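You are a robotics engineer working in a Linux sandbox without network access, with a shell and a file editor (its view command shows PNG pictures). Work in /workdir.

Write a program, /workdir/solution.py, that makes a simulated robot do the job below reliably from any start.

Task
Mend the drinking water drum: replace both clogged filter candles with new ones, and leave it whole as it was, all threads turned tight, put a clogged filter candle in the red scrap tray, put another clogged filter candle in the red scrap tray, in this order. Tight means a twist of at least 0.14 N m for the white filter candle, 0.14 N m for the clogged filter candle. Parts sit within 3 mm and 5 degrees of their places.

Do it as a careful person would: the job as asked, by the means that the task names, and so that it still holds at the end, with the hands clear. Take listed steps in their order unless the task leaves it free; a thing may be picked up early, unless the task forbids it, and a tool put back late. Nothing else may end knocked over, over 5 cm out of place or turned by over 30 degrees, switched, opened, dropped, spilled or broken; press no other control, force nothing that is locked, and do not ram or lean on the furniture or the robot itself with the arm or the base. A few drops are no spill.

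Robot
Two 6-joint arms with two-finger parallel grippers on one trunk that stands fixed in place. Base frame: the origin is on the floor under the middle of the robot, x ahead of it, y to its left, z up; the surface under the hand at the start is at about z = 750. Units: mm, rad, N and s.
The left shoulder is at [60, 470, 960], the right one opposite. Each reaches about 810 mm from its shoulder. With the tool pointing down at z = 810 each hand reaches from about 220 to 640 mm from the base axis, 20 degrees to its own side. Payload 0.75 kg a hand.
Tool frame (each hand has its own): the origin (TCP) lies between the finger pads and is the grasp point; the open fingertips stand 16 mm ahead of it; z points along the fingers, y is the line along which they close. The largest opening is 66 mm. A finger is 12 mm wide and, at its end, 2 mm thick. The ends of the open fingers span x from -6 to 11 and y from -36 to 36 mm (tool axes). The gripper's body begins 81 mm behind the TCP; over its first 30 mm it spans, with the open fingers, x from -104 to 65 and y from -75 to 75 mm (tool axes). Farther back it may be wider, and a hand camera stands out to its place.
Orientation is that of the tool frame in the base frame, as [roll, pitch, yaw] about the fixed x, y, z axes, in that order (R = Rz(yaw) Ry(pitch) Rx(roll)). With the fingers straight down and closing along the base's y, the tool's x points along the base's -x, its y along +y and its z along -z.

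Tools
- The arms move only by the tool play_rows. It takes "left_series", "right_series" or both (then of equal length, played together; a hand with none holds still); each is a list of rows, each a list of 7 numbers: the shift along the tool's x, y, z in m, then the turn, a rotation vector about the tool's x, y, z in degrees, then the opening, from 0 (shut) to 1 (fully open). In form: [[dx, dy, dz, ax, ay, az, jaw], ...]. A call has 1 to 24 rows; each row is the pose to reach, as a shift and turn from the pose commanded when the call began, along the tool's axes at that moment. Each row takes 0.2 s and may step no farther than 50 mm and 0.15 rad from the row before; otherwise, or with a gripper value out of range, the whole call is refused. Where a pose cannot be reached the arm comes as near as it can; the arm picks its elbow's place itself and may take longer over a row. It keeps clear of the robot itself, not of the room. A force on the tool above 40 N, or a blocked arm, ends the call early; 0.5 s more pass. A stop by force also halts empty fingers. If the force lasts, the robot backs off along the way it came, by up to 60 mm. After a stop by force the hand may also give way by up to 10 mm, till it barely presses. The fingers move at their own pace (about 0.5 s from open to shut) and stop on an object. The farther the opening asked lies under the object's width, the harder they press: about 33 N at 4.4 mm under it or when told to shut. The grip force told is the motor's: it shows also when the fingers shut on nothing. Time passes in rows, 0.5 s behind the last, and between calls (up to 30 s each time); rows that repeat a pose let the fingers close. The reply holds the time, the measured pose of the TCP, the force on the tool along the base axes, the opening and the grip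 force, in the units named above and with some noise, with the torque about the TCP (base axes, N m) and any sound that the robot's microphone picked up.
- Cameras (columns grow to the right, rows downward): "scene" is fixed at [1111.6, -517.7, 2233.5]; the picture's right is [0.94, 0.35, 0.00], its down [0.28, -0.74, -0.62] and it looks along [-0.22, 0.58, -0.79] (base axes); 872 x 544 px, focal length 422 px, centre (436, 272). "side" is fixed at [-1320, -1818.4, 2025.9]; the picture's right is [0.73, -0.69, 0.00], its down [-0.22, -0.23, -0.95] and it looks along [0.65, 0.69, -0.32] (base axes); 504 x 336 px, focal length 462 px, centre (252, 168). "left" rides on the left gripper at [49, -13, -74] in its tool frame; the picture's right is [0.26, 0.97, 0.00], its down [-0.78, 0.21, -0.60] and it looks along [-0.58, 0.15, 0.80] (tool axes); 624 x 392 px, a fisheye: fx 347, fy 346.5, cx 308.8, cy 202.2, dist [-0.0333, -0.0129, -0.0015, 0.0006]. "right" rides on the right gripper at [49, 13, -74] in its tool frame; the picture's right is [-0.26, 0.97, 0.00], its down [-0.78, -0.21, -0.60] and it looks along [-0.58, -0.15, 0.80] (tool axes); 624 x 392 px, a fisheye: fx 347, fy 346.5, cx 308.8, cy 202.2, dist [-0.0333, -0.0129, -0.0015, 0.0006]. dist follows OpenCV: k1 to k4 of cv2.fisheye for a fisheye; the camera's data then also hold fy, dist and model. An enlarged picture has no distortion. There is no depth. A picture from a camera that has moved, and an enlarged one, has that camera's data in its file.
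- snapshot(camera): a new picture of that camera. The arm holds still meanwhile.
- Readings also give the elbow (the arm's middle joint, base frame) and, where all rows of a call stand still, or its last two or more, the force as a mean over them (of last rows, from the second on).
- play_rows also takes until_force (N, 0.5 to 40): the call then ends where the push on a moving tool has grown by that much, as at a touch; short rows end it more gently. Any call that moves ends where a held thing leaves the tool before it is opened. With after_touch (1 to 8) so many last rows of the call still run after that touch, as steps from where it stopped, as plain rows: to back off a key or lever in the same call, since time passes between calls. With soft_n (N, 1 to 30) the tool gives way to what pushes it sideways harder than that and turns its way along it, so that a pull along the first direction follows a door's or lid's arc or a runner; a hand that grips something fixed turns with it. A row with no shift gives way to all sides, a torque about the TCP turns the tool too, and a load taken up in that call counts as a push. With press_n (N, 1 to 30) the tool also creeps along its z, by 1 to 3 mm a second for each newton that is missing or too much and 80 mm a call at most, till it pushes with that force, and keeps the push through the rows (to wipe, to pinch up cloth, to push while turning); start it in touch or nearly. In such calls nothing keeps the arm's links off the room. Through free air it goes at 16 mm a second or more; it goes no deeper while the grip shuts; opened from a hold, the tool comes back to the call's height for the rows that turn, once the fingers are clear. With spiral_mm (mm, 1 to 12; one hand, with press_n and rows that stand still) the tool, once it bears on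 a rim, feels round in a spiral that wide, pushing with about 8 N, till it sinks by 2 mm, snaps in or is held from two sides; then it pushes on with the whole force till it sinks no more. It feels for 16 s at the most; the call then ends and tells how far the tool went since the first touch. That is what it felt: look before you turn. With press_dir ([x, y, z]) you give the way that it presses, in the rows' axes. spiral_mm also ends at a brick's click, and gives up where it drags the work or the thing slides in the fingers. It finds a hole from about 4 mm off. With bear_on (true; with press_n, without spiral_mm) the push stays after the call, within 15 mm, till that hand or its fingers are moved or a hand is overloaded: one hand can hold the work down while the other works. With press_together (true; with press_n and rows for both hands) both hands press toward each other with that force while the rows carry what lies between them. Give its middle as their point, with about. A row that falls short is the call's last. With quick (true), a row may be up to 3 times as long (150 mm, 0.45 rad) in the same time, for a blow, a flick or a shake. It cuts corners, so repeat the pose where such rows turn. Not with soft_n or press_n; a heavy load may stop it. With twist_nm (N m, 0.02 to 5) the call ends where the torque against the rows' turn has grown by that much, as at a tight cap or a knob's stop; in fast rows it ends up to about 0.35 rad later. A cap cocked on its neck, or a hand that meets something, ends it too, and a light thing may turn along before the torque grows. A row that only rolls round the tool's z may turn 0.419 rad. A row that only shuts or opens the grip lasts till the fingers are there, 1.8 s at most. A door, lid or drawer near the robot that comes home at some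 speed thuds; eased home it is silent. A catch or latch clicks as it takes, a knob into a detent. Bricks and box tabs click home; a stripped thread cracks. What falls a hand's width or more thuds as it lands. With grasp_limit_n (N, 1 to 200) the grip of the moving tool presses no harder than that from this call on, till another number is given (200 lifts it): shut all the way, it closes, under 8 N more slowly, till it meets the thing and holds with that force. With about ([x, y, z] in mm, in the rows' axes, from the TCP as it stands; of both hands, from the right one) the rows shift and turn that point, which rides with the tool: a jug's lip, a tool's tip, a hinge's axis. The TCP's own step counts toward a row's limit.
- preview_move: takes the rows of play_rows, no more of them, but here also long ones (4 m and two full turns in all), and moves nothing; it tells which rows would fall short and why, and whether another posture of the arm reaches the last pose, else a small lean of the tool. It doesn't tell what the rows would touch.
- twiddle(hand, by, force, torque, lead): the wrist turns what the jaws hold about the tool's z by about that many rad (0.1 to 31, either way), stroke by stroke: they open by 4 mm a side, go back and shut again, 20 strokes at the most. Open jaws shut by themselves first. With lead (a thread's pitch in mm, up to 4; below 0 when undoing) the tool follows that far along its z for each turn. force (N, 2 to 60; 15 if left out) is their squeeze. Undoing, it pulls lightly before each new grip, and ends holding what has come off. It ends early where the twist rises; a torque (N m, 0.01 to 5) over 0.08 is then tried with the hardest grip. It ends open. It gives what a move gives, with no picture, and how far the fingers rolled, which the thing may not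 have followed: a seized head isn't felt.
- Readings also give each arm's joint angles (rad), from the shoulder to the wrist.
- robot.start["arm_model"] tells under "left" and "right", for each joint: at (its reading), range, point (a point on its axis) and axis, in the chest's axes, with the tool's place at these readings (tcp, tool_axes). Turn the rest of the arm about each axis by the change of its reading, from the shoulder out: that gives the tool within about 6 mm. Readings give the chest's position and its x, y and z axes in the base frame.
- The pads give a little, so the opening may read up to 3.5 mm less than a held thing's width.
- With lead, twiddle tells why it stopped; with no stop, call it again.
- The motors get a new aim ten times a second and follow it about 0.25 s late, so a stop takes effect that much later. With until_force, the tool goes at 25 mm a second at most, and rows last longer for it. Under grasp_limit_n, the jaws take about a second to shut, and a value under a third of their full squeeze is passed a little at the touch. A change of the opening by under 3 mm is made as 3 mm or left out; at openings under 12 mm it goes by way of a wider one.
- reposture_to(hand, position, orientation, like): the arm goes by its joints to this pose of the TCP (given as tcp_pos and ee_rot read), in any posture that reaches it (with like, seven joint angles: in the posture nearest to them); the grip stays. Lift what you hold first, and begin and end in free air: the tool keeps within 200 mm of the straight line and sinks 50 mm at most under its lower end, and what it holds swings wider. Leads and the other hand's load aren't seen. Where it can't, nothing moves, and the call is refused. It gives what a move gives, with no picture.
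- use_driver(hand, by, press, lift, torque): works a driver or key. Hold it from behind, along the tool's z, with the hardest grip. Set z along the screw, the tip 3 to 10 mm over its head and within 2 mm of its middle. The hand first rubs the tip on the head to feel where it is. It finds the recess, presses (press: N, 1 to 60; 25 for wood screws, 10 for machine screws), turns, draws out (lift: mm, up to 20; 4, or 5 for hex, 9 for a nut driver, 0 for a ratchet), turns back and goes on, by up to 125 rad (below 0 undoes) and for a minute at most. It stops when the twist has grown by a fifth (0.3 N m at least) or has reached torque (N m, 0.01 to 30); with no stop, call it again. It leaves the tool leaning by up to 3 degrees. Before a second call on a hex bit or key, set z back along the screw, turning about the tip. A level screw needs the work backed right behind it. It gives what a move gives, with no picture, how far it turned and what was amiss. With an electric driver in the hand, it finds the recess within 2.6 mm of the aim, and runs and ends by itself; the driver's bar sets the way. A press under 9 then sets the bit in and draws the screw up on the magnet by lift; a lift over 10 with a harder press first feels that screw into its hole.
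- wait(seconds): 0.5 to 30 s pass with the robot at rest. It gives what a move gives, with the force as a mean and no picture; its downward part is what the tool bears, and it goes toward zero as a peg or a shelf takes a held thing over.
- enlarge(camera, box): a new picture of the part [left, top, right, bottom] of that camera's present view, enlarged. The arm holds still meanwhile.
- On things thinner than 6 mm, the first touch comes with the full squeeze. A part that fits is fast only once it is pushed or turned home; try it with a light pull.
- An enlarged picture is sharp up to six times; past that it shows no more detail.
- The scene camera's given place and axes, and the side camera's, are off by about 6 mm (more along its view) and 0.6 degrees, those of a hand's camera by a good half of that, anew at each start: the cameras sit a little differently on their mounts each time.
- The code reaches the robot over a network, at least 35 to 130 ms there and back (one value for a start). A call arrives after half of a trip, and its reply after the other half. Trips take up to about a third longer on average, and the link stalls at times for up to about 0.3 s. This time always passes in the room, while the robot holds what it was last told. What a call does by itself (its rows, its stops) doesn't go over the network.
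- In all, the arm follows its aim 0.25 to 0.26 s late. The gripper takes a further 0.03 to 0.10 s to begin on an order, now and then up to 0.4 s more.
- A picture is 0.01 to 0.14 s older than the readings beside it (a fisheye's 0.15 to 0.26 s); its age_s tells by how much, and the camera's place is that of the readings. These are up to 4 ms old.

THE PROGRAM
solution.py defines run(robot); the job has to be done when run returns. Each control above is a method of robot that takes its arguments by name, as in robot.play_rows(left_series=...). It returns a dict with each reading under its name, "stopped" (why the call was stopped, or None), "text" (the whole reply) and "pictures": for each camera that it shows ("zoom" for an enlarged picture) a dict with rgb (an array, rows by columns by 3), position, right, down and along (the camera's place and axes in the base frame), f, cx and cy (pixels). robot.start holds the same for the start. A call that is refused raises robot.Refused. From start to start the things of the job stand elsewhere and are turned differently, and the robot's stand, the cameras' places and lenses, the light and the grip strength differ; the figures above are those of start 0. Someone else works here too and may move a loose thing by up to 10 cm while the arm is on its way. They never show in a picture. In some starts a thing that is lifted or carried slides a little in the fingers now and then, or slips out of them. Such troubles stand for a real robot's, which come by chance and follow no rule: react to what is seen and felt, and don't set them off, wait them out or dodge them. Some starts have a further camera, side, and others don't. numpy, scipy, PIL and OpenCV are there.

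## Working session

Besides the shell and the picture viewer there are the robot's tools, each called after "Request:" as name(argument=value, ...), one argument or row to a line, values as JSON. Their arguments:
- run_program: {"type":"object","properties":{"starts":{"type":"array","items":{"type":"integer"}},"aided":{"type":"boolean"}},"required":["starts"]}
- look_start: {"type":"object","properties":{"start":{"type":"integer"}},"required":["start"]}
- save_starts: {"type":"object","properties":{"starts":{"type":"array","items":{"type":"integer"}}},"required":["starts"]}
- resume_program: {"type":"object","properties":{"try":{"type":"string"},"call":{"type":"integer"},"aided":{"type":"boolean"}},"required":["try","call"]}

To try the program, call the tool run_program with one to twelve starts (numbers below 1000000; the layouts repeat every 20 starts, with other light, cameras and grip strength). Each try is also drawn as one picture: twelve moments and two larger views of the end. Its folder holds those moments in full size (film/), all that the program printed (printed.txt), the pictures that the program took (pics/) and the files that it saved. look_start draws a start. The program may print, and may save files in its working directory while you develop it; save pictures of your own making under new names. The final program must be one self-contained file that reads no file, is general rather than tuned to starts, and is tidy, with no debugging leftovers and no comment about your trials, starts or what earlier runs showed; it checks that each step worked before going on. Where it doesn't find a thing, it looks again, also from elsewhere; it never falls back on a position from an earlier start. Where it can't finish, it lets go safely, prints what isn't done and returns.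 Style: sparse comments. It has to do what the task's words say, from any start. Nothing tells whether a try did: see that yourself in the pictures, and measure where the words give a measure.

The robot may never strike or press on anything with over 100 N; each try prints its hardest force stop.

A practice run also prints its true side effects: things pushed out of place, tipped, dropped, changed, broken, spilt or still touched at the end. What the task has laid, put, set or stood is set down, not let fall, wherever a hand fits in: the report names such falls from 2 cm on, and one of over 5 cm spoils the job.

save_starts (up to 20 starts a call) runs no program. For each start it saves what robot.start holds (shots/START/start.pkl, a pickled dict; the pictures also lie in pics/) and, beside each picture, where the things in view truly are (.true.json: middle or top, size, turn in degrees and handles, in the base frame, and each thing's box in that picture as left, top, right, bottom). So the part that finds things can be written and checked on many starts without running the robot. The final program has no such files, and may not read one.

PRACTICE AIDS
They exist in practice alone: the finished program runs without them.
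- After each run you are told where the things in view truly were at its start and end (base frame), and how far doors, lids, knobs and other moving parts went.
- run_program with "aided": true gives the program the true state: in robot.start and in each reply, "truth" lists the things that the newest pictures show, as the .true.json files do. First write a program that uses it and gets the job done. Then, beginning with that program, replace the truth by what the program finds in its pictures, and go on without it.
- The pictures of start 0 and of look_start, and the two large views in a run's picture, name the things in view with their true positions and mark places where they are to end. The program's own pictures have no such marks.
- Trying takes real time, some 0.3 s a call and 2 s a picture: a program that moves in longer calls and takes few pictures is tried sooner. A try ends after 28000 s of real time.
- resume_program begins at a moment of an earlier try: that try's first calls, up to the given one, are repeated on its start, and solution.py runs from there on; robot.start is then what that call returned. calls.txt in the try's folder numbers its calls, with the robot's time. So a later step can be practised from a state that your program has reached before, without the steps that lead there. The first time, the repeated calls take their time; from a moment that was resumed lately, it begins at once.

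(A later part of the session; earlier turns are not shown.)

```bash
cd /workdir && cat src/arm.py src/room.py src/dev.py
```

```text
class Arm:
    """One arm, moved by its true joint angles: the readings, their offsets and the gears' slack."""

    SLACK = rad([0.23, 0, 0, 0.18, 0, 0.65])

    def __init__(self, robot, side):
        self.robot, self.side = robot, side
        self.chain = Chain(robot.start, side)
        self.offset, self.slack = np.zeros(6), np.zeros(6)
        self.jaw, self.held, self.hold = 1.0, None, None
        # How far each joint comes to rest from its command, after rising and after falling.
        self.lag = rad([[-0.25, 0.2, -0.3, -0.15, -0.15, -0.4], [0.25, 2.0, 0.8, 0.15, 0.3, 0.4]])
        self.raw = np.array(robot.start[side + '_joint angles'])[self.chain.live]
        self.read(robot.start)
        self.command = self.raw.copy()

    def read(self, reply):
        raw = np.array(reply[self.side + '_joint angles'])[self.chain.live]
        self.slack = np.clip(self.slack + self.raw - raw, -self.SLACK, self.SLACK)
        self.raw, self.width = raw, reply[self.side + '_gripper_width']
        self.twist = np.dot(reply[self.side + '_ft_torque'], self.T[:3, 2])
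        return reply

    @property
    def q(self):
        return self.raw + self.offset + self.slack

    @property
    def T(self):
        return self.chain.fk(self.q)

    def azimuth(self, p):
        return bearing(p - self.chain.shoulder)

    def postures(self, T, margin=0.06):
        low, high = self.chain.limits + self.offset
        return [q for q in self.chain.ik(T) if (q > low + margin).all() and (q < high - margin).all()]

    def solve(self, T, near):
        """The posture for a pose that continues from a given one, or None."""
        return next((q for q in self.postures(T, 0.0) if abs(q - near)[3:].max() < 1.2), None)

    def line(self, goal, step, q=None):
        """Postures along the straight way to a pose, or None."""
        path = [self.q if q is None else q]
        start = self.chain.fk(path[0])
        d = gap(start, goal)
        n = int(max(1, np.ceil(norm(d[:3]) / step), np.ceil(norm(d[3:]) / 0.12)))
        for k in range(1, n + 1):
            path.append(self.solve(nudged(start, d * k / n), path[-1]))
            if path[-1] is None:
                return None
        return path[1:]

    def play(self, commands, **options):
        """Plays joint commands as rows."""
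        fine = [self.command]
        for q in np.clip(commands, *(self.chain.limits + [[0.01], [-0.01]])):
            last = fine[-1]
            d = gap(self.chain.fk(last), self.chain.fk(q))
            turn = abs(q - last)[5] / 0.41 if abs(q - last)[:5].max() < 1e-9 else abs(q - last)[5] / 0.14
            n = int(np.ceil(max(1, norm(d[:3]) / 45, turn, norm(d[3:]) / 0.14 * (abs(q - last)[:5].max() > 1e-9))))
            fine += [last + (q - last) * k / n for k in range(1, n + 1)]
        for i in range(1, len(fine), 24):
            base, rows, turn = inv(self.chain.fk(self.command)), [], np.zeros(3)
            for q in fine[i:i + 24]:
                D = base @ self.chain.fk(q)
                v = rotvec(D)
                turn = min((v + k * 2 * np.pi * unit(v) for k in (0, -1, 1)), key=lambda w: norm(w - turn))
                rows.append([*map(float, D[:3, 3] / 1000), *map(float, np.degrees(turn)), self.jaw])
            lag = self.raw - self.command
            reply = self.read(self.robot.play_rows(**{self.side + '_series': rows}, **options))
            self.command = q
            if reply['stopped']:
                self.command = self.raw - (0 if 'measured one' in reply['stopped'] else lag)
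                break
        return reply

    def follow(self, path, learn=True):
        """Follows postures, each joint led by its slack and by what its friction holds it back."""
        first, last, way = self.raw, self.q, np.zeros(6)
        commands = [self.command]
        for q in path:
            moves = abs(q - last) > 0.0011
            way, last = np.where(moves, np.sign(q - last), way), np.where(moves, q, last)
            lead = way * self.SLACK - np.where(way > 0, *self.lag)
            commands.append(np.where(way != 0, last - self.offset + lead, commands[-1]))
        reply = self.play(commands[1:] + commands[-1:])
        if learn and not reply['stopped']:
            self.learn(first, way)
        return reply

    def learn(self, first, way):
        lag = self.raw - self.command
        for j in np.flatnonzero(way):
            side = int(way[j] < 0)
            moved = (self.raw[j] - first[j]) * way[j] > 0.001
            self.lag[side, j] = lag[j] if moved else lag[j] - way[j] * 0.001
            self.lag[1 - side, j] = (min if side else max)(self.lag[1 - side, j], self.lag[side, j])

    def move(self, goal, step=25.0, within=None, learn=True):
        """Goes straight to a pose, and corrects till it is within so many mm."""
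        for _ in range(5 if within else 1):
            path = self.line(goal, step)
            if path is None:
                raise Trouble(f'the {self.side} hand cannot reach {goal[:3, 3].round()}')
            reply = self.follow(path, learn)
            d = gap(self.T, goal)
            if reply['stopped'] or within and norm(d[:3]) < within and norm(d[3:]) < within * 0.01:
                break
        return reply

    def jump(self, q):
        """Goes to a posture by its joints, through free air."""
        first, way = self.raw, np.sign(q - self.q)
        command = q - self.offset + way * self.SLACK - np.where(way > 0, *self.lag)
        command = np.clip(command, *(self.chain.limits + [[0.02], [-0.02]]))
        T, like = self.chain.fk(command), np.zeros(7)
        like[self.chain.live] = command
        reply = self.read(self.robot.reposture_to(
            hand=self.side, position=T[:3, 3].tolist(), like=like.tolist(),
            orientation=Rotation.from_matrix(T[:3, :3]).as_euler('xyz').tolist()))
        self.command = command
        if not reply['stopped']:
            self.learn(first, way * (abs(self.raw - first) > 0.05))
        return reply

    def grip(self, jaw):
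        self.jaw = jaw
        return self.play([self.command] * 2)

    def roll(self, angle, step=None, **options):
        """Rolls the wrist to a reading."""
        n = int(np.ceil(abs(angle - self.command[5]) / step)) if step else 1
        angles = np.linspace(self.command[5], angle, max(n, 1) + 1)[1:]
        return self.play([np.r_[self.command[:5], a] for a in angles], **options)

    def press(self, force):
        """Leans down on what the hand holds; with no force, lets the joints rest."""
        elbow, _, tool = self.chain.frames(self.q)
        command = self.command.copy()
        for j, joint in ((1, self.chain.shoulder), (2, elbow[:3, 3])):
            lever = (tool[:3, 3] - joint) @ heading(self.azimuth(tool[:3, 3])) / 1000
            command[j] = self.raw[j] + (force * lever / 210 - self.lag[0, j] if force else -self.lag[:, j].mean())
        return self.play([command] * 2)

    def balls(self, q):
        """Balls that cover the forearm, the hand and its load: centres and radii."""
        elbow, wrist, tool = self.chain.frames(q)
        half = (self.width if self.held else 66) / 2
        hand = [(2, s * (half + 1), 11, 5) for s in (1, -1)]
        hand += [(0, s * (half + y), z, r) for s in (1, -1) for y, z, r in ((3, -3, 9), (6, -25, 15), (8, -55, 24))]
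        hand += [(0, y, -100, 27) for y in (-55, -20, 20, 55)]
        hand += [(0, 0, -145, 32), (49, 13 * self.chain.sign[0], -74, 13), (-82, 0, -103, 28), (-45, 0, -120, 22)]
        if self.held:
            hand += [(*apply(self.hold, z * Z), r) for z, r in Candle.BALLS]
        hand = np.array(hand, float)
        forearm = np.linspace(wrist[:3, 3], elbow[:3, 3], 6)
        return np.vstack([apply(tool, hand[:, :3]), forearm]), np.r_[hand[:, 3], np.full(6, 38)]


BOARD = 759.0


def box_distance(points, low, high):
    d = np.maximum(low - points, points - high)
    return norm(np.maximum(d, 0), axis=1) + np.minimum(d.max(1), 0)


class Round:
    """An upright round thing; its frame lies on the middle of its foot."""

    def __init__(self, T):
        self.T = T

    @property
    def p(self):
        return self.T[:3, 3]

    def distance(self, points):
        d = points - self.p
        return box_distance(np.c_[norm(d[:, :2], axis=1), d[:, 2]], (-200, -200), (self.RADIUS, self.HEIGHT))


class Drum(Round):
    RADIUS, HEIGHT = 111.5, 158.0

    def socket(self, k):
        """The mouth of a threaded socket."""
        return apply(self.T, (100 * k - 50, 0, 38.5))


class Lid(Round):
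    RADIUS, HEIGHT = 113.5, 43.0
    KNOB, PLUG = 37.0, 8.0


class Tray:
    HALF, HEIGHT = np.array([85.0, 110.0]), 55.0

    def __init__(self, T):
        self.T = T

    def distance(self, points):
        p = apply(inv(self.T), points)
        wall = abs(box_distance(p[:, :2], 3 - self.HALF, self.HALF - 3)) - 3
        return box_distance(np.c_[wall, p[:, 2]], (-200, -200), (0, self.HEIGHT))


class Candle:
    """Its frame lies on its domed top, with z toward the stem."""

    LENGTH, RADIUS = 127.0, 23.5
    BALLS = (24, 24), (50, 24), (75, 24), (100, 25), (119, 8)

    def __init__(self, T, new):
        self.T, self.new = T, new

    def distance(self, points):
        p = apply(inv(self.T), points)
        return box_distance(np.c_[norm(p[:, :2], axis=1), p[:, 2]], (-30, 0), (26, self.LENGTH))


class Block:
    def __init__(self, T, low, high):
        self.T, self.low, self.high = T, low, high

    def distance(self, points):
        return box_distance(apply(inv(self.T), points), self.low, self.high)


class Room:
    """What the arms have to keep clear of, and ways that do so."""

    def __init__(self, *arms):
        self.arms = arms
        self.things = [Block(np.eye(4), (-300, -700, 0), (200, 700, 835))]
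        self.things += [Block(pose(arm.chain.shoulder), (-100, -70, -200), (70, 70, 40)) for arm in arms]

    def gaps(self, arm, q, skip=()):
        points, radii = arm.balls(q)
        d = points[:, 2] - BOARD
        for thing in self.things:
            if thing not in skip and all(thing is not a.held for a in self.arms):
                d = np.minimum(d, thing.distance(points))
        for other in self.arms:
            if other is not arm and other not in skip:
                centres, sizes = other.balls(other.q)
                d = np.minimum(d, (norm(points[:, None] - centres, axis=2) - sizes).min(1))
        return d - radii

    def rate(self, arm, poses, skip=()):
        """The cost of going straight through these poses, and the posture to begin with."""
        best = np.inf, None
        for first in arm.postures(poses[0]):
            path = [first]
            for T in poses[1:]:
                path += arm.line(T, 60, path[-1]) or [None]
                if path[-1] is None:
                    break
            else:
                stretch = min(arm.chain.stretch(T) for T in poses)
                bend = min(abs(q[4]) for q in path)
                limit = min(abs(q - arm.offset - arm.chain.limits).min() for q in path)
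                gaps = np.min([self.gaps(arm, q, skip) for q in path], axis=0)
                if stretch > 6 and bend > 0.2 and limit > 0.05 and gaps.min() > -3:
                    cost = np.sum(np.maximum(1 - gaps / 25, 0) ** 2) * 2 + max(1 - stretch / 35, 0) ** 2 * 3
                    cost += max(1 - bend / 0.7, 0) ** 2 * 3 + max(1 - limit / 0.3, 0) + 0.25 * abs(first[3])
                    best = min(best, (cost, first), key=lambda b: b[0])
        return best

    def choose(self, arm, options, skip=()):
        """The best of some (cost, poses): the first posture and the poses, or None."""
        best = np.inf, None
        for cost, poses in sorted(options, key=lambda o: o[0]):
            if cost < best[0]:
                extra, q = self.rate(arm, poses, skip)
                if cost + extra < best[0]:
                    best = cost + extra, (q, poses)
        return best[1]

    def go(self, arm, q):
        """Takes an arm to a posture, by way of raised ones where something is in between."""
        def clearance(route):
            least = np.inf
            for a, b in zip([start] + route, route):
                steps = np.linspace(a, b, int(abs(b - a).max() / 0.07) + 2)
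                least = min(least, *(self.gaps(arm, s).min() for s in steps))
            return least

        def raised(q, by):
            return np.clip(q - [0, by, 0, 0, 0, 0], *(arm.chain.limits + arm.offset + [[0.1], [-0.1]]))

        def drawn(q, by):
            return arm.solve(backed(arm.chain.fk(q), by), q)

        start, routes = arm.q, [[q]]
        for by in (0.2, 0.45):
            last = [v for v in [drawn(q, by * 250)] if v is not None] + [q]
            middle = raised((start + q) / 2, by)
            routes += [[middle, q], [raised(q, by), q], last, [middle] + last, [raised(start, by), raised(q, by), q],
                       [raised(start, by), middle] + last]
        wanted = min(25, self.gaps(arm, start).min() - 3, self.gaps(arm, q).min() - 3)
        route = next((r for r in routes if clearance(r) >= wanted), None) or max(routes, key=clearance)
        if clearance(route) < min(wanted, 3):
            raise Trouble(f'the {arm.side} hand has no free way')
        while route:
            try:
                if arm.jump(route[0])['stopped']:
                    return False
                route.pop(0)
            except arm.robot.Refused:
                if abs(route[0] - arm.q).max() < 0.3:
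                    raise Trouble(f'the {arm.side} arm refuses its way')
                route.insert(0, (arm.q + route[0]) / 2)
        return True


import pickle, time, os, sys, traceback
np.set_printoptions(precision=2,suppress=True,linewidth=200)
LOG=[]; OUT=open('log.txt','w'); ARMS={}
def say(*a):
    print(*a,file=OUT,flush=True)
class Spy:
    def __init__(s,r): s.r=r; s.start=r.start; s.Refused=r.Refused; s.n=0; s.t=0
    def __getattr__(s,name):
        def call(**kw):
            try: r=getattr(s.r,name)(**kw)
            except s.Refused as e:
                say('REFUSED',name,e); raise
            s.n+=1; s.t=r.get('t',s.t)
            LOG.append(dict(n=s.n,name=name,kw=kw,r=r,who=[f.name for f in traceback.extract_stack()[-9:-1]],arms={k:dict(q=a.q.copy(),raw=a.raw.copy(),slack=a.slack.copy(),command=a.command.copy(),offset=a.offset.copy(),hold=a.hold,width=a.width,jaw=a.jaw) for k,a in ARMS.items()}))
            side=kw.get('hand') or ('left' if 'left_series' in kw else 'right' if 'right_series' in kw else None)
            if side and side+'_tcp_pos' in r:
                extra=[l for l in r['text'].split('\n') if not l.startswith(('t:','left_','right_','chest','left joints','right joints'))]
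                say(f'#{s.n} t{s.t} {name[:4]} {side[0]}',len(kw.get(side+'_series',[])),{k:v for k,v in kw.items() if k not in('hand','left_series','right_series','position','orientation','like')} or '',r[side+'_tcp_pos'],'q',np.array(r[side+'_joint angles'])[[0,1,3,4,5,6]],'F',r[side+'_force'],'M',r[side+'_ft_torque'],'w',r[side+'_gripper_width'],*extra)
            else: say(f'#{s.n}',name,kw.get('camera',''),r['text'] if name=='preview_move' else '')
            return r
        return call
def zoom(robot,P,h,cam='scene'):
    p=robot.start['pictures'][cam]
    d=np.asarray(P,float)-p['position']; z=d@p['along']; c=np.array([p['cx']+p['f']*(d@p['right'])/z, p['cy']+p['f']*(d@p['down'])/z])
    h=h*p['f']/z; H,W=p['rgb'].shape[:2]
    return robot.enlarge(camera=cam,box=[int(max(0,c[0]-h*1.6)),int(max(0,c[1]-h)),int(min(W,c[0]+h*1.6)),int(min(c[1]+h,H))])
def thing(r,name): return [np.array(o['centre']) for o in r['truth'] if o['name']==name]
def tell(r,*names):
    say('   truth',[(o['name'][:4],[int(v) for v in o['centre']],int(o['yaw']),o['tilt']) for o in r.get('truth',[]) if any(n in o['name'] for n in names)])
def run(robot):
    t0=time.time()
    try: main(Spy(robot))
    except Exception:
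        say(traceback.format_exc()); print(traceback.format_exc()[-600:])
    finally:
        pickle.dump((robot.start,LOG),open('log.pkl','wb')); say('real',time.strftime('%X',time.gmtime(t0)),time.strftime('%X'))
```

```bash
cd /workdir && cat src/m7.py; cat w/lib.py w/g.py w/big.py w/fake.py
```

```text
def frame(p,z,x):
    z=unit(z); x=unit(x-(x@z)*z); return pose(p,np.c_[x,np.cross(z,x),z])
def grasp(C,depth,slant): return C@pose(depth*Z,rot(slant*Y))
KNOWN={(480,350):([2.32,.79,-1.24,-5.19,1.01,.1],[1.53,1.01,-.79,-4.44,.21,.88]),(530,250):([-1.57,.68,-1.09,3.17,1.41,2.76],[.24,1.2,-2.85,-1.48,3.61,-.33])}
def main(robot):
    L=Arm(robot,'left'); R=Arm(robot,'right'); ARMS.update(left=L,right=R)
    D=thing(robot.start,'drum lid')[0]*[1,1,0]+BOARD*Z
    L.offset,R.offset=rad(KNOWN[tuple(D[:2].astype(int))])
    room=Room(L,R); drum=Drum(pose(D,rot(np.pi/2*Z))); lid=Lid(pose(D+150*Z)); tray=Tray(pose(D+[43,-485,0]))
    whites=[Candle(pose(D+[-95,y,131],downward(0)),True) for y in (-535,-445)]
    room.things+=[drum,lid,tray,*whites,Block(pose(D),(-130,-570,0),(-60,-410,16)),Block(pose(D+[219,0,0],rot(rad(30)*Y)),(0,-416,-200),(200,4,305))]
    def snap(a,*n):
        r=robot.snapshot(camera=a.side); tell(r,*n); say('   T',a.T[:3,3],a.T[:3,2],'lag',np.degrees(a.raw-a.command), 'held',apply(a.T@a.hold,63.5*Z) if a.held else ''); return r
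    def mv(a,T,**k):
        a.move(T,**k); d=gap(a.T,T); say('   err',d[:3],np.degrees(d[3:]))
    def take(a,th): a.grip(0); a.held=th; a.hold=inv(a.T)@th.T
    def drop(a,jaw=1.0):
        a.held.T=a.T@a.hold; a.press(0); a.grip(jaw); a.held=None
    if D[0]==480:
        park=D+[170,170,0]
        A=downward(L.azimuth((D+park)/2),rad(25)); K=backed(pose(D+187*Z,A),9); P=shifted(K,park-D)
        room.go(L,L.postures(shifted(K,70*Z))[0]); snap(L,'lid'); mv(L,shifted(K,30*Z),within=1); mv(L,K,step=10,within=1); L.grip(0); snap(L,'lid')
        mv(L,shifted(K,30*Z),step=10); mv(L,shifted(P,30*Z)); mv(L,shifted(P,-135*Z)); mv(L,shifted(P,-158*Z),step=6,learn=False); L.press(0); L.grip(1); snap(L,'lid'); mv(L,shifted(P,-110*Z)); lid.T=pose(park)
        A=downward(L.azimuth(D)); room.go(L,L.postures(pose(D+261*Z+70*A[:,0],A))[0]); r=snap(L,'clog','r drum')
        def far(r): return min(thing(r,'clogged filter candle'),key=lambda p:p[1])
        c=far(r); az=L.azimuth(c); G=pose(c+(63.5-24)*Z,downward(az,0,2.9))
        room.go(L,L.postures(shifted(G,65*Z))[0]); mv(L,shifted(G,45*Z),within=1); snap(L,'clog'); mv(L,G,step=12,within=1); L.grip(0); snap(L,'clog','r drum')
        L.press(12); snap(L,'clog','r drum')
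        for k in range(8): L.roll(L.command[5]+0.03); say('   roll lag',np.degrees(L.raw[5]-L.command[5]),L.twist)
        snap(L,'clog','r drum'); L.roll(2.95); L.press(0)
        for k in range(5):
            L.grip(1); snap(L,'clog','r drum'); L.roll(-2.95); L.grip(0); L.roll(2.95)
        L.grip(1); L.read(robot.wait(seconds=2)); snap(L,'clog','r drum'); zoom(robot,c,130); L.roll(0); r=snap(L,'clog','r drum'); c=far(r)
        G=pose(c+(63.5-24)*Z,downward(az)); mv(L,G,within=1); cand=Candle(pose(c+63.5*Z,downward(az)),False); take(L,cand); snap(L,'clog')
        mv(L,shifted(G,16*Z),step=8); snap(L,'clog','r drum')
        if L.width<40: return
        for d in ((-30,16),(-45,40)):
            mv(L,shifted(G,d[0]*heading(az)+d[1]*Z)); snap(L,'clog','r drum')
        zoom(robot,c-30*Z,100)
        def sock(r):
            o=[o for o in r['truth'] if o['name']=='filter drum']
            if o: drum.T=pose(np.array(o[0]['centre'])*[1,1,0]+BOARD*Z,rot(rad(o[0]['yaw']+180)*Z))
            return drum.socket(0)
        for off in (6,4,2.5,0):
            H=shifted(G,16*Z); mv(L,H,within=1); r=snap(L,'clog','r drum'); s=sock(r); c=far(r)
            H[:2,3]=L.T[:2,3]+s[:2]+[off,0]-c[:2]; mv(L,H,within=1); snap(L,'clog','r drum')
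            mv(L,shifted(H,-22*Z),step=5,learn=False); r=snap(L,'clog','r drum'); say('OFF',off,far(r),sock(r))
            if off: mv(L,H,step=8,learn=False)
        L.press(6); L.roll(-2.95); snap(L,'clog','r drum')
        for k in range(3):
            L.press(0); L.grip(1); snap(L,'clog','r drum'); L.roll(2.95); L.grip(0); L.press(6); L.roll(-2.95)
        for k in range(3):
            L.press(0); L.grip(1); snap(L,'clog','r drum'); L.roll(2.95); L.grip(0); L.press(12)
            r=L.roll(-2.95,step=0.06,twist_nm=0.08); snap(L,'clog','r drum')
            if r['stopped']: break
        for k in range(14):
            L.roll(L.command[5]-0.03); say('   roll lag',np.degrees(L.raw[5]-L.command[5]),L.twist)
            if k%4==3: snap(L,'clog','r drum')
        L.roll(L.raw[5]); L.press(0); L.grip(1); L.held=None; r=snap(L,'clog','r drum'); mv(L,shifted(L.T,70*Z))
        A=downward(L.azimuth(D)); room.go(L,L.postures(pose(D+261*Z+70*A[:,0],A))[0]); sock(snap(L,'clog','r drum'))
        room.go(L,L.postures(shifted(P,-90*Z))[0]); p=thing(snap(L,'lid'),'drum lid')[0]*[1,1,0]+BOARD*Z
        P=shifted(K,p-D); mv(L,shifted(P,-120*Z),within=1); mv(L,shifted(P,-150*Z),step=10,within=1); L.grip(0); snap(L,'lid'); mv(L,shifted(P,30*Z))
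        K=shifted(K,drum.p-D); mv(L,shifted(K,30*Z))
        for off in (5,3,1.5):
            H=shifted(K,16*Z); mv(L,H,within=1); r=snap(L,'lid','r drum'); sock(r)
            H[:2,3]=L.T[:2,3]+drum.p[:2]+[off,0]-thing(r,'drum lid')[0][:2]; mv(L,H,within=1); snap(L,'lid','r drum')
            mv(L,shifted(H,-22*Z),step=5,learn=False); snap(L,'lid','r drum'); say('OFF',off)
            if off>2: mv(L,H,step=8,learn=False)
        L.press(0); L.grip(1); mv(L,shifted(K,70*Z)); snap(L,'lid','r drum'); zoom(robot,D+150*Z,130)
        return
    SL=rad(60); DEEP=70
    def near(r,name,p): return min(thing(r,name),key=lambda c:norm(c-p))
    def meet(giver,taker,depth,slant):
        best=np.inf,None; th=giver.held
        for x,y,z,lean,az in itertools.product((-80,-40),(-280,-245,-210),(110,150),(30,40),(-60,-75,-90)):
            C=backed(pose(D+[x,y,z],downward(rad(az),rad(lean))),63); Gg=C@inv(giver.hold); Gt=grasp(C,depth,slant)
            a,qg=room.rate(giver,[Gg,backed(Gg,70)],[taker]); b,qt=room.rate(taker,[backed(Gt,65),Gt],[giver])
            if a+b+z/100<best[0]: best=a+b+z/100,(C,qg,qt,(x,y,z,lean,az))
        C,qg,qt,o=best[1]; say('meet',best[0],o,qg,qt)
        room.go(giver,qg); mv(giver,C@inv(giver.hold),within=2); snap(giver,'white')
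        room.go(taker,qt); C=giver.T@giver.hold; r=snap(taker,'white'); e=near(r,'white filter candle',apply(C,63.5*Z))-apply(C,63.5*Z); say('   off',e)
        C=shifted(C,e); th.T=C; G=grasp(C,depth,slant); mv(taker,backed(G,45),within=1.5); snap(taker,'white'); mv(taker,G,step=12,within=1); snap(taker,'white'); zoom(robot,C[:3,3],120)
        take(taker,th); snap(taker,'white'); giver.grip(1); giver.held=None; snap(taker,'white'); mv(giver,backed(giver.T,70),step=15); snap(taker,'white')
        room.go(giver,np.r_[0.5,-0.4,1.4,0,1.5,0])
    def lay(a,options):
        q,poses=room.choose(a,[(c,[shifted(C@inv(a.hold),h*Z) for h in (70,0)]) for c,C in options]); say('lay',q,poses[1])
        room.go(a,q); snap(a,'white'); G=poses[1]; mv(a,shifted(G,15*Z),within=2); snap(a,'white'); mv(a,shifted(G,-8*Z),step=6,learn=False); snap(a,'white'); drop(a,0.87); snap(a,'white'); mv(a,backed(a.T,60),step=15); snap(a,'white'); a.jaw=1.0
    room.go(L,np.r_[0.5,-0.4,1.4,0,1.5,0])
    w=whites[0]; opts=[]
    for az in range(0,121,10):
        C=frame(w.T[:3,3],-Z,heading(rad(az))); G=grasp(C,DEEP,SL); opts.append((0,[backed(G,70),G,shifted(G,60*Z)]))
    q,poses=room.choose(R,opts,[w]); say('holder',q,poses[1]); G=poses[1]; w.T=G@inv(grasp(np.eye(4),DEEP,SL))
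    room.go(R,q); snap(R,'white'); mv(R,backed(G,45),within=1.5); snap(R,'white'); mv(R,G,step=12,within=1); zoom(robot,G[:3,3],120); take(R,w); snap(R,'white'); mv(R,poses[2],step=12); snap(R,'white')
    meet(R,L,24,0); L.read(robot.wait(seconds=10)); snap(L,'white')
    A=downward(L.azimuth(D+[-60,-245,0]),rad(10)); room.go(L,L.postures(pose(D+[-80,-200,190],A))[0]); snap(L,'white')
    meet(L,R,DEEP,SL)
    lay(R,[(abs(az)/30+abs(y+300)/30,backed(frame(D+[x,y,25],heading(rad(az)),-Z),63)) for x in (-50,0) for y in (-320,-300,-280) for az in (0,20,40)])
    for k in range(3):
        R.read(robot.wait(seconds=8)); r=snap(R,'white')
    say([o for o in r['truth'] if 'white' in o['name']])
    c=near(r,'white filter candle',apply(w.T,63.5*Z)); a=unit(w.T[:3,2]*[1,1,0]); w.T=backed(frame(c,a,-Z),63.5); G=grasp(w.T,DEEP,rad(65))
    mv(R,backed(G,45),within=1.5); snap(R,'white'); mv(R,backed(G,2),step=12,within=1); take(R,w); snap(R,'white'); mv(R,shifted(G,70*Z)); snap(R,'white')
    lay(R,[(abs(y-45)/10,backed(frame(tray.T[:3,3]+[x,y,29],heading(rad(az)),-Z),63)) for x in (-5,0,5) for y in (35,45,55) for az in (0,10,20)])
    R.read(robot.wait(seconds=8)); snap(R,'white')
import pickle, numpy as np, cv2, json,sys,glob
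def load(path):
    p=json.load(open(path.replace('.png','.json')))
    for k in ('position','right','down','along','dist'):
        if k in p: p[k]=np.array(p[k],float)
    p['rgb']=cv2.imread(path)[...,::-1].copy()
    return p
def proj(p,X):
    d=np.asarray(X,float)-p['position']
    x,y,z=d@p['right'],d@p['down'],d@p['along']
    if p.get('model')=='fisheye':
        r=np.hypot(x,y)+1e-9; th=np.arctan2(r,z); k=p['dist']
        td=th*(1+k[0]*th**2+k[1]*th**4+k[2]*th**6+k[3]*th**8)
        return np.stack([p['cx']+p['f']*td*x/r,p['cy']+p['fy']*td*y/r],-1)
    return np.stack([p['cx']+p['f']*x/z,p['cy']+p['f']*y/z],-1)
def circ(c,r,n=90):
    a=np.linspace(0,2*np.pi,n)
    return np.asarray(c,float)+r*np.stack([np.cos(a),np.sin(a),0*a],-1)
def draw(im,uv,col=(0,255,0),s=1):
    cv2.polylines(im,[np.round(((uv+0.5)*s-0.5)*16).astype(np.int32)],False,col,1,cv2.LINE_AA,4)
def grid(T,n,path):
    T=list(T)
    h=max(t.shape[0] for t in T); w=max(t.shape[1] for t in T)
    T=[np.pad(t,((0,h-t.shape[0]),(0,w-t.shape[1]),(0,0))) for t in T]
    while len(T)%n: T.append(np.zeros_like(T[0]))
    m=np.vstack([np.hstack(T[r*n:r*n+n]) for r in range(len(T)//n)])
    cv2.imwrite(path,m[...,::-1])
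import sys
from lib import *
d=glob.glob(f'../runs/{sys.argv[1]}*')[0]
s,LOG=pickle.load(open(d+'/log.pkl','rb'))
sc=float(sys.argv[3]); want=[int(a) for a in sys.argv[4:]]
T=[]
for e in LOG:
    if e['r'].get('pictures') and (not want or e['n'] in want):
        for c,p in e['r']['pictures'].items():
            im=p['rgb']; k=sc*624/im.shape[1]
            im=cv2.resize(im,None,fx=k,fy=k,interpolation=cv2.INTER_AREA if k<1 else cv2.INTER_CUBIC); cv2.putText(im,f"{e['n']}{c[0]}",(5,18),0,0.6,(0,255,0),2); T.append(im)
grid(T,int(sys.argv[2]),'o.png')
import sys
from lib import *
d=glob.glob(f'../runs/{sys.argv[1]}*')[0]
s,LOG=pickle.load(open(d+'/log.pkl','rb'))
T=[]
for a in sys.argv[3:]:
    n,x0,y0,x1,y1=map(int,a.split(','))
    im=list(LOG[n-1]['r']['pictures'].values())[0]['rgb'][y0:y1,x0:x1]; k=600/max(im.shape[:2])
    T.append(cv2.resize(im,None,fx=k,fy=k,interpolation=cv2.INTER_CUBIC))
grid(T,int(sys.argv[2]),'o.png')
# kinematic stand-in for the robot, to catch plain errors before a real try
import pickle,numpy as np,json,glob
from scipy.spatial.transform import Rotation
class Fake:
    class Refused(Exception): pass
    def __init__(s,n,g):
        s.start=pickle.load(open(f'/workdir/shots/{n}/start.pkl','rb')); s.g=g; s.t=0
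        th={}
        for f in glob.glob(f'/workdir/shots/{n}/pics/*.true.json'):
            for o in json.load(open(f))['things']: th[o['name'],str(o.get('centre'))]=o
        s.truth=list(th.values()); D=[o for o in s.truth if o['name']=='drum lid'][0]['centre']
        s.truth+=[dict(name='clogged filter candle',centre=[D[0],D[1]+y,849],yaw=0,tilt=0) for y in (-50,50)]
        s.start['truth']=s.truth
        s.c={k:g['Chain'](s.start,k) for k in ('left','right')}; s.q={k:np.array(s.start[k+'_joint angles'])[s.c[k].live] for k in s.c}; s.w=dict(left=66,right=66)
    def reply(s):
        r=dict(stopped=None,text='',t=round(s.t,1),truth=s.truth,pictures={})
        for k in s.c:
            q=np.zeros(7); q[s.c[k].live]=s.q[k]
            r.update({k+'_joint angles':list(q),k+'_tcp_pos':list(s.c[k].fk(s.q[k])[:3,3].round(1).tolist()),k+'_force':[0,0,0],k+'_ft_torque':[0,0,0],k+'_gripper_width':s.w[k]})
        return r
    def play_rows(s,left_series=None,right_series=None,**kw):
        k='left' if left_series else 'right'; rows=left_series or right_series; T0=s.c[k].fk(s.q[k]); last=np.eye(4); assert len(rows)<=24
        for r in rows:
            D=s.g['pose'](np.array(r[:3])*1000,s.g['rot'](np.radians(r[3:6]))); d=s.g['gap'](last,D); last=D
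            assert np.linalg.norm(d[:3])<=50 and np.linalg.norm(d[3:])<=(0.419 if np.linalg.norm(d[:5])<1e-6 else 0.15),d
            s.q[k]=min(s.c[k].ik(T0@D),key=lambda q:abs(q-s.q[k]).max())
        s.w[k]=max(46,66*rows[-1][6]); s.t+=0.2*len(rows)+0.6
        return s.reply()
    def reposture_to(s,hand,position,orientation,like):
        q=np.array(like)[s.c[hand].live]; s.t+=0.8+abs(q-s.q[hand]).max()/1.4; s.q[hand]=q; return s.reply()
    def snapshot(s,**k): return s.reply()
    def enlarge(s,**k): return s.reply()
    def wait(s,seconds): s.t+=seconds; return s.reply()
if __name__=='__main__':
    import sys
    g={}; exec(open('/workdir/solution.py').read(),g); g['run'](Fake(int(sys.argv[1]),g))
```

```bash
cd /workdir/w && cat t5.py t6.py; python g.py 011_start8 5 0.5; cp o.png o1.png; python g.py 011_start2 5 0.5
```

```text
import sys; sys.path.insert(0,'../src')
from kin import *
from lib import proj,circ,draw,grid,pickle
from scipy.optimize import least_squares
np.set_printoptions(precision=2,suppress=True,linewidth=200)
def camT(p): 
    return pose(p['position'],Rotation.from_matrix(np.c_[p['right'],p['down'],p['along']]).as_matrix())
def withT(p,T): 
    q=dict(p); q.update(position=T[:3,3],right=T[:3,0],down=T[:3,1],along=T[:3,2]); return q
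def model(lid,ex):
    P=[];D=[];K=[]
    def add(Q,k):
        P.append((Q[1:]+Q[:-1])/2); D.append(np.diff(Q,axis=0)*0.01); K.append(np.full(len(Q)-1,k))
    add(circ(lid+[0,0,ex[0]],113,150),0)
    C=[lid+[-145,-635,759],lid+[415,-635,759],lid+[415,235,759],lid+[-145,235,759]]
    for k in (0,2,3): add(np.linspace(C[k],C[(k+1)%4],100),1)
    C=[lid+[-42,-595,814],lid+[128,-595,814],lid+[128,-375,814],lid+[-42,-375,814]]
    for k in range(4):
        a,b=C[k],C[(k+1)%4]; u=unit(b-a); add(np.linspace(a+25*u,b-25*u,30),2)
    C=[lid+[ex[1],-416,ex[2]],lid+[ex[3],-416,ex[4]],lid+[ex[3],4,ex[4]],lid+[ex[1],4,ex[2]]]
    for k in (0,2,3): add(np.linspace(C[k],C[(k+1)%4],50),3)
    return np.vstack(P),np.vstack(D),np.concatenate(K)
def edges(p,img,P,D,w,K):
    uv=proj(p,P); t=proj(p,P+D)-uv; t/=norm(t,axis=1)[:,None]+1e-12; n=np.c_[t[:,1],-t[:,0]]
    s=np.arange(-w-2,w+2.01,0.5); G=(uv[:,None]+s[None,:,None]*n[:,None]).astype(np.float32)
    prof=sum(cv2.remap(img,*(G+k*t[:,None].astype(np.float32)).transpose(2,0,1),cv2.INTER_LINEAR,borderMode=cv2.BORDER_REPLICATE) for k in (-1.5,0,1.5))/3
    d=prof[:,4:]-prof[:,:-4]; g=norm(d,axis=2); s=s[2:-2]
    dark=np.minimum(prof[:,4:].max(2),prof[:,:-4].max(2))<60
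    g[dark]=0
    red=prof[...,0]-2*prof[...,1]+prof[...,2]; gr=abs(red[:,4:]-red[:,:-4]); g[K==2]=np.where(dark,0,gr)[K==2]
    sc=g*np.exp(-0.5*(s/(0.7*w))**2); i=np.clip(sc.argmax(1),1,len(s)-2); a=np.arange(len(P))
    for _ in range(2): i=np.clip(i+(g[a,i+1]>g[a,i])*1-(g[a,i-1]>g[a,i])*1,1,len(s)-2)
    off=s[i]+0.5*np.clip(0.5*(g[a,i-1]-g[a,i+1])/(g[a,i-1]-2*g[a,i]+g[a,i+1]-1e-6),-1,1)
    ok=(g[a,i]>12)&(uv[:,0]>3)&(uv[:,0]<620)&(uv[:,1]>3)&(uv[:,1]<388)&((P-p['position'])@p['along']>20)
    return uv+off[:,None]*n,n,ok
def fit(p,lid,ex):
    img=cv2.GaussianBlur(p['rgb'].astype(np.float32),(0,0),0.7); T0=camT(p); P,D,K=model(lid,ex); best=None
    for a,b in [(0,0),(1,0),(-1,0),(0,1),(0,-1),(1,1),(-1,1),(1,-1),(-1,-1)]:
        x=np.r_[0,0,0,T0[:3,:3]@[a*0.04,b*0.04,0]]
        for w in (16,12,8,6,4,3):
            E,n,ok=edges(withT(p,nudged(T0,x)),img,P,D,w,K)
            f=lambda x: np.r_[((proj(withT(p,nudged(T0,x)),P[ok])-E[ok])*n[ok]).sum(1),x[:3]/10,x[3:]/0.05]
            x=least_squares(f,x,loss='cauchy',f_scale=w/6,x_scale=[1,1,1,.005,.005,.005],max_nfev=6).x
        r=f(x)[:-6]; sc=np.exp(-r**2/2).sum()
        if best is None or sc>best[0]: best=(sc,x,E[ok],ok,n[ok])
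    return best
if __name__=='__main__':
  ex=[919,222,761,372,1022]; OUT={}
  for run,lid in (('005_start8',[480,350,0]),('005_start2',[530,250,0])):
    s,LOG=pickle.load(open(f'../runs/{run}/log.pkl','rb')); lid=np.array(lid,float); TT=[]
    for e in LOG:
        if e['tag']!='snap': continue
        side=e['side']; p=e['r']['pictures'][side]; sc,x,E,ok,n=fit(p,lid,ex)
        T0=camT(p); T1=nudged(T0,x); tool=T1@inv(T0)@e['T']; d=gap(e['T'],tool)
        c=Chain(s,side); J=c.forward(e['q'])[1]
        print(side,int(sc),'q',e['q'],'dx',d[:3].round(1),np.degrees(d[3:]).round(1),'dq',np.degrees(np.linalg.solve(J,d)).round(1))
        im=p['rgb'].copy(); P,D,K=model(lid,ex)
        for u in proj(withT(p,T1),P[(P-T1[:3,3])@T1[:3,2]>20]): cv2.circle(im,(int(u[0]+.5),int(u[1]+.5)),1,(0,200,0),-1)
        TT.append(cv2.resize(im,None,fx=0.66,fy=0.66,interpolation=cv2.INTER_AREA))
    grid(TT[:8]+TT[11:],4,f'o_{run}.png')
from t5 import *
import os
def model2(lid,ex):
    P=[];D=[];K=[]
    def add(Q,k):
        P.append((Q[1:]+Q[:-1])/2); D.append(np.diff(Q,axis=0)*0.01); K.append(np.full(len(Q)-1,k))
    add(circ(lid+[0,0,ex[0]],ex[5],150),0)
    C=[lid+[-145,-635,759],lid+[415,-635,759],lid+[415,235,759],lid+[-145,235,759]]
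    for k in (0,2,3): add(np.linspace(C[k],C[(k+1)%4],100),1)
    m=ex[6]; C=[lid+[-42+m,-595+m,ex[7]],lid+[128-m,-595+m,ex[7]],lid+[128-m,-375-m,ex[7]],lid+[-42+m,-375-m,ex[7]]]
    for k in range(4):
        a,b=C[k],C[(k+1)%4]; u=unit(b-a); add(np.linspace(a+25*u,b-25*u,30),2)
    C=[lid+[ex[1],-416,ex[2]],lid+[ex[3],-416,ex[4]],lid+[ex[3],4,ex[4]],lid+[ex[1],4,ex[2]]]
    for k in (0,2,3): add(np.linspace(C[k],C[(k+1)%4],50),3)
    return np.vstack(P),np.vstack(D),np.concatenate(K)
ex0=np.array([919,222,761,372,1022,113,0,814.])
for run,lid,side,q0 in (('005_start8',[480,350,0],'left',[2.3,.3,-.3,-5.3,.3,0]),('005_start8',[480,350,0],'right',[1.4,1.5,-2,-4.1,.8,.8]),('005_start2',[530,250,0],'left',[-1.7,1,-1,3.2,1,3]),('005_start2',[530,250,0],'right',[.5,1.5,-3,-1.6,3.5,0])):
    s,LOG=pickle.load(open(f'../runs/{run}/log.pkl','rb')); lid=np.array(lid,float); c=Chain(s,side)
    S=[e for e in LOG if e['tag']=='snap' and e['side']==side]
    pics=[e['r']['pictures'][side] for e in S]; imgs=[cv2.GaussianBlur(p['rgb'].astype(np.float32),(0,0),0.7) for p in pics]
    qs=[c.ik(e['T'],e['q']) for e in S]; M=[inv(e['T'])@camT(p) for e,p in zip(S,pics)]
    N=len(S); sig=np.r_[np.full(6,rad(3)),3,3,3,np.full(3,rad(.4)),np.array([3,5,3,10,3,.3,1,1]),np.tile(rad([.3,.3,.3,.3,.3,.3]),N)]
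    x=np.zeros(len(sig)); x[:6]=rad(q0)/sig[:6]
    def cam(v,i): return withT(pics[i],c.fk(qs[i]+v[:6]+v[20+6*i:26+6*i])@nudged(M[i],v[6:12]))
    for w in (8,6,4,3,3):
        v=x*sig; P,D,K=model2(lid,ex0+v[12:20]); obs=[edges(cam(v,i),imgs[i],P,D,w,K) for i in range(N)]
        def f(x):
            v=x*sig; P=model2(lid,ex0+v[12:20])[0]
            return np.concatenate([((proj(cam(v,i),P[ok])-E[ok])*n[ok]).sum(1) for i,(E,n,ok) in enumerate(obs)])
        for it in range(3):
            r=f(x); J=np.array([(f(x+1e-4*e)-r)/1e-4 for e in np.eye(len(x))]).T; W=1/(1+(r/(w/5))**2)/4
            x=x-np.linalg.solve(J.T@(J*W[:,None])+np.eye(len(x)),J.T@(W*r)+x)
    v=x*sig; print(run,side,'med',np.median(abs(r)).round(2),'dq',np.degrees(v[:6]),'mount',v[6:9],np.degrees(v[9:12]),'ex',ex0+v[12:20])
    for i in range(N): print("   ",(qs[i]-qs[i-1]).round(2),np.degrees(v[20+6*i:26+6*i]).round(1),gap(c.fk(qs[i]),c.fk(qs[i]+v[:6]+v[20+6*i:26+6*i]))[:3].round(1))
```

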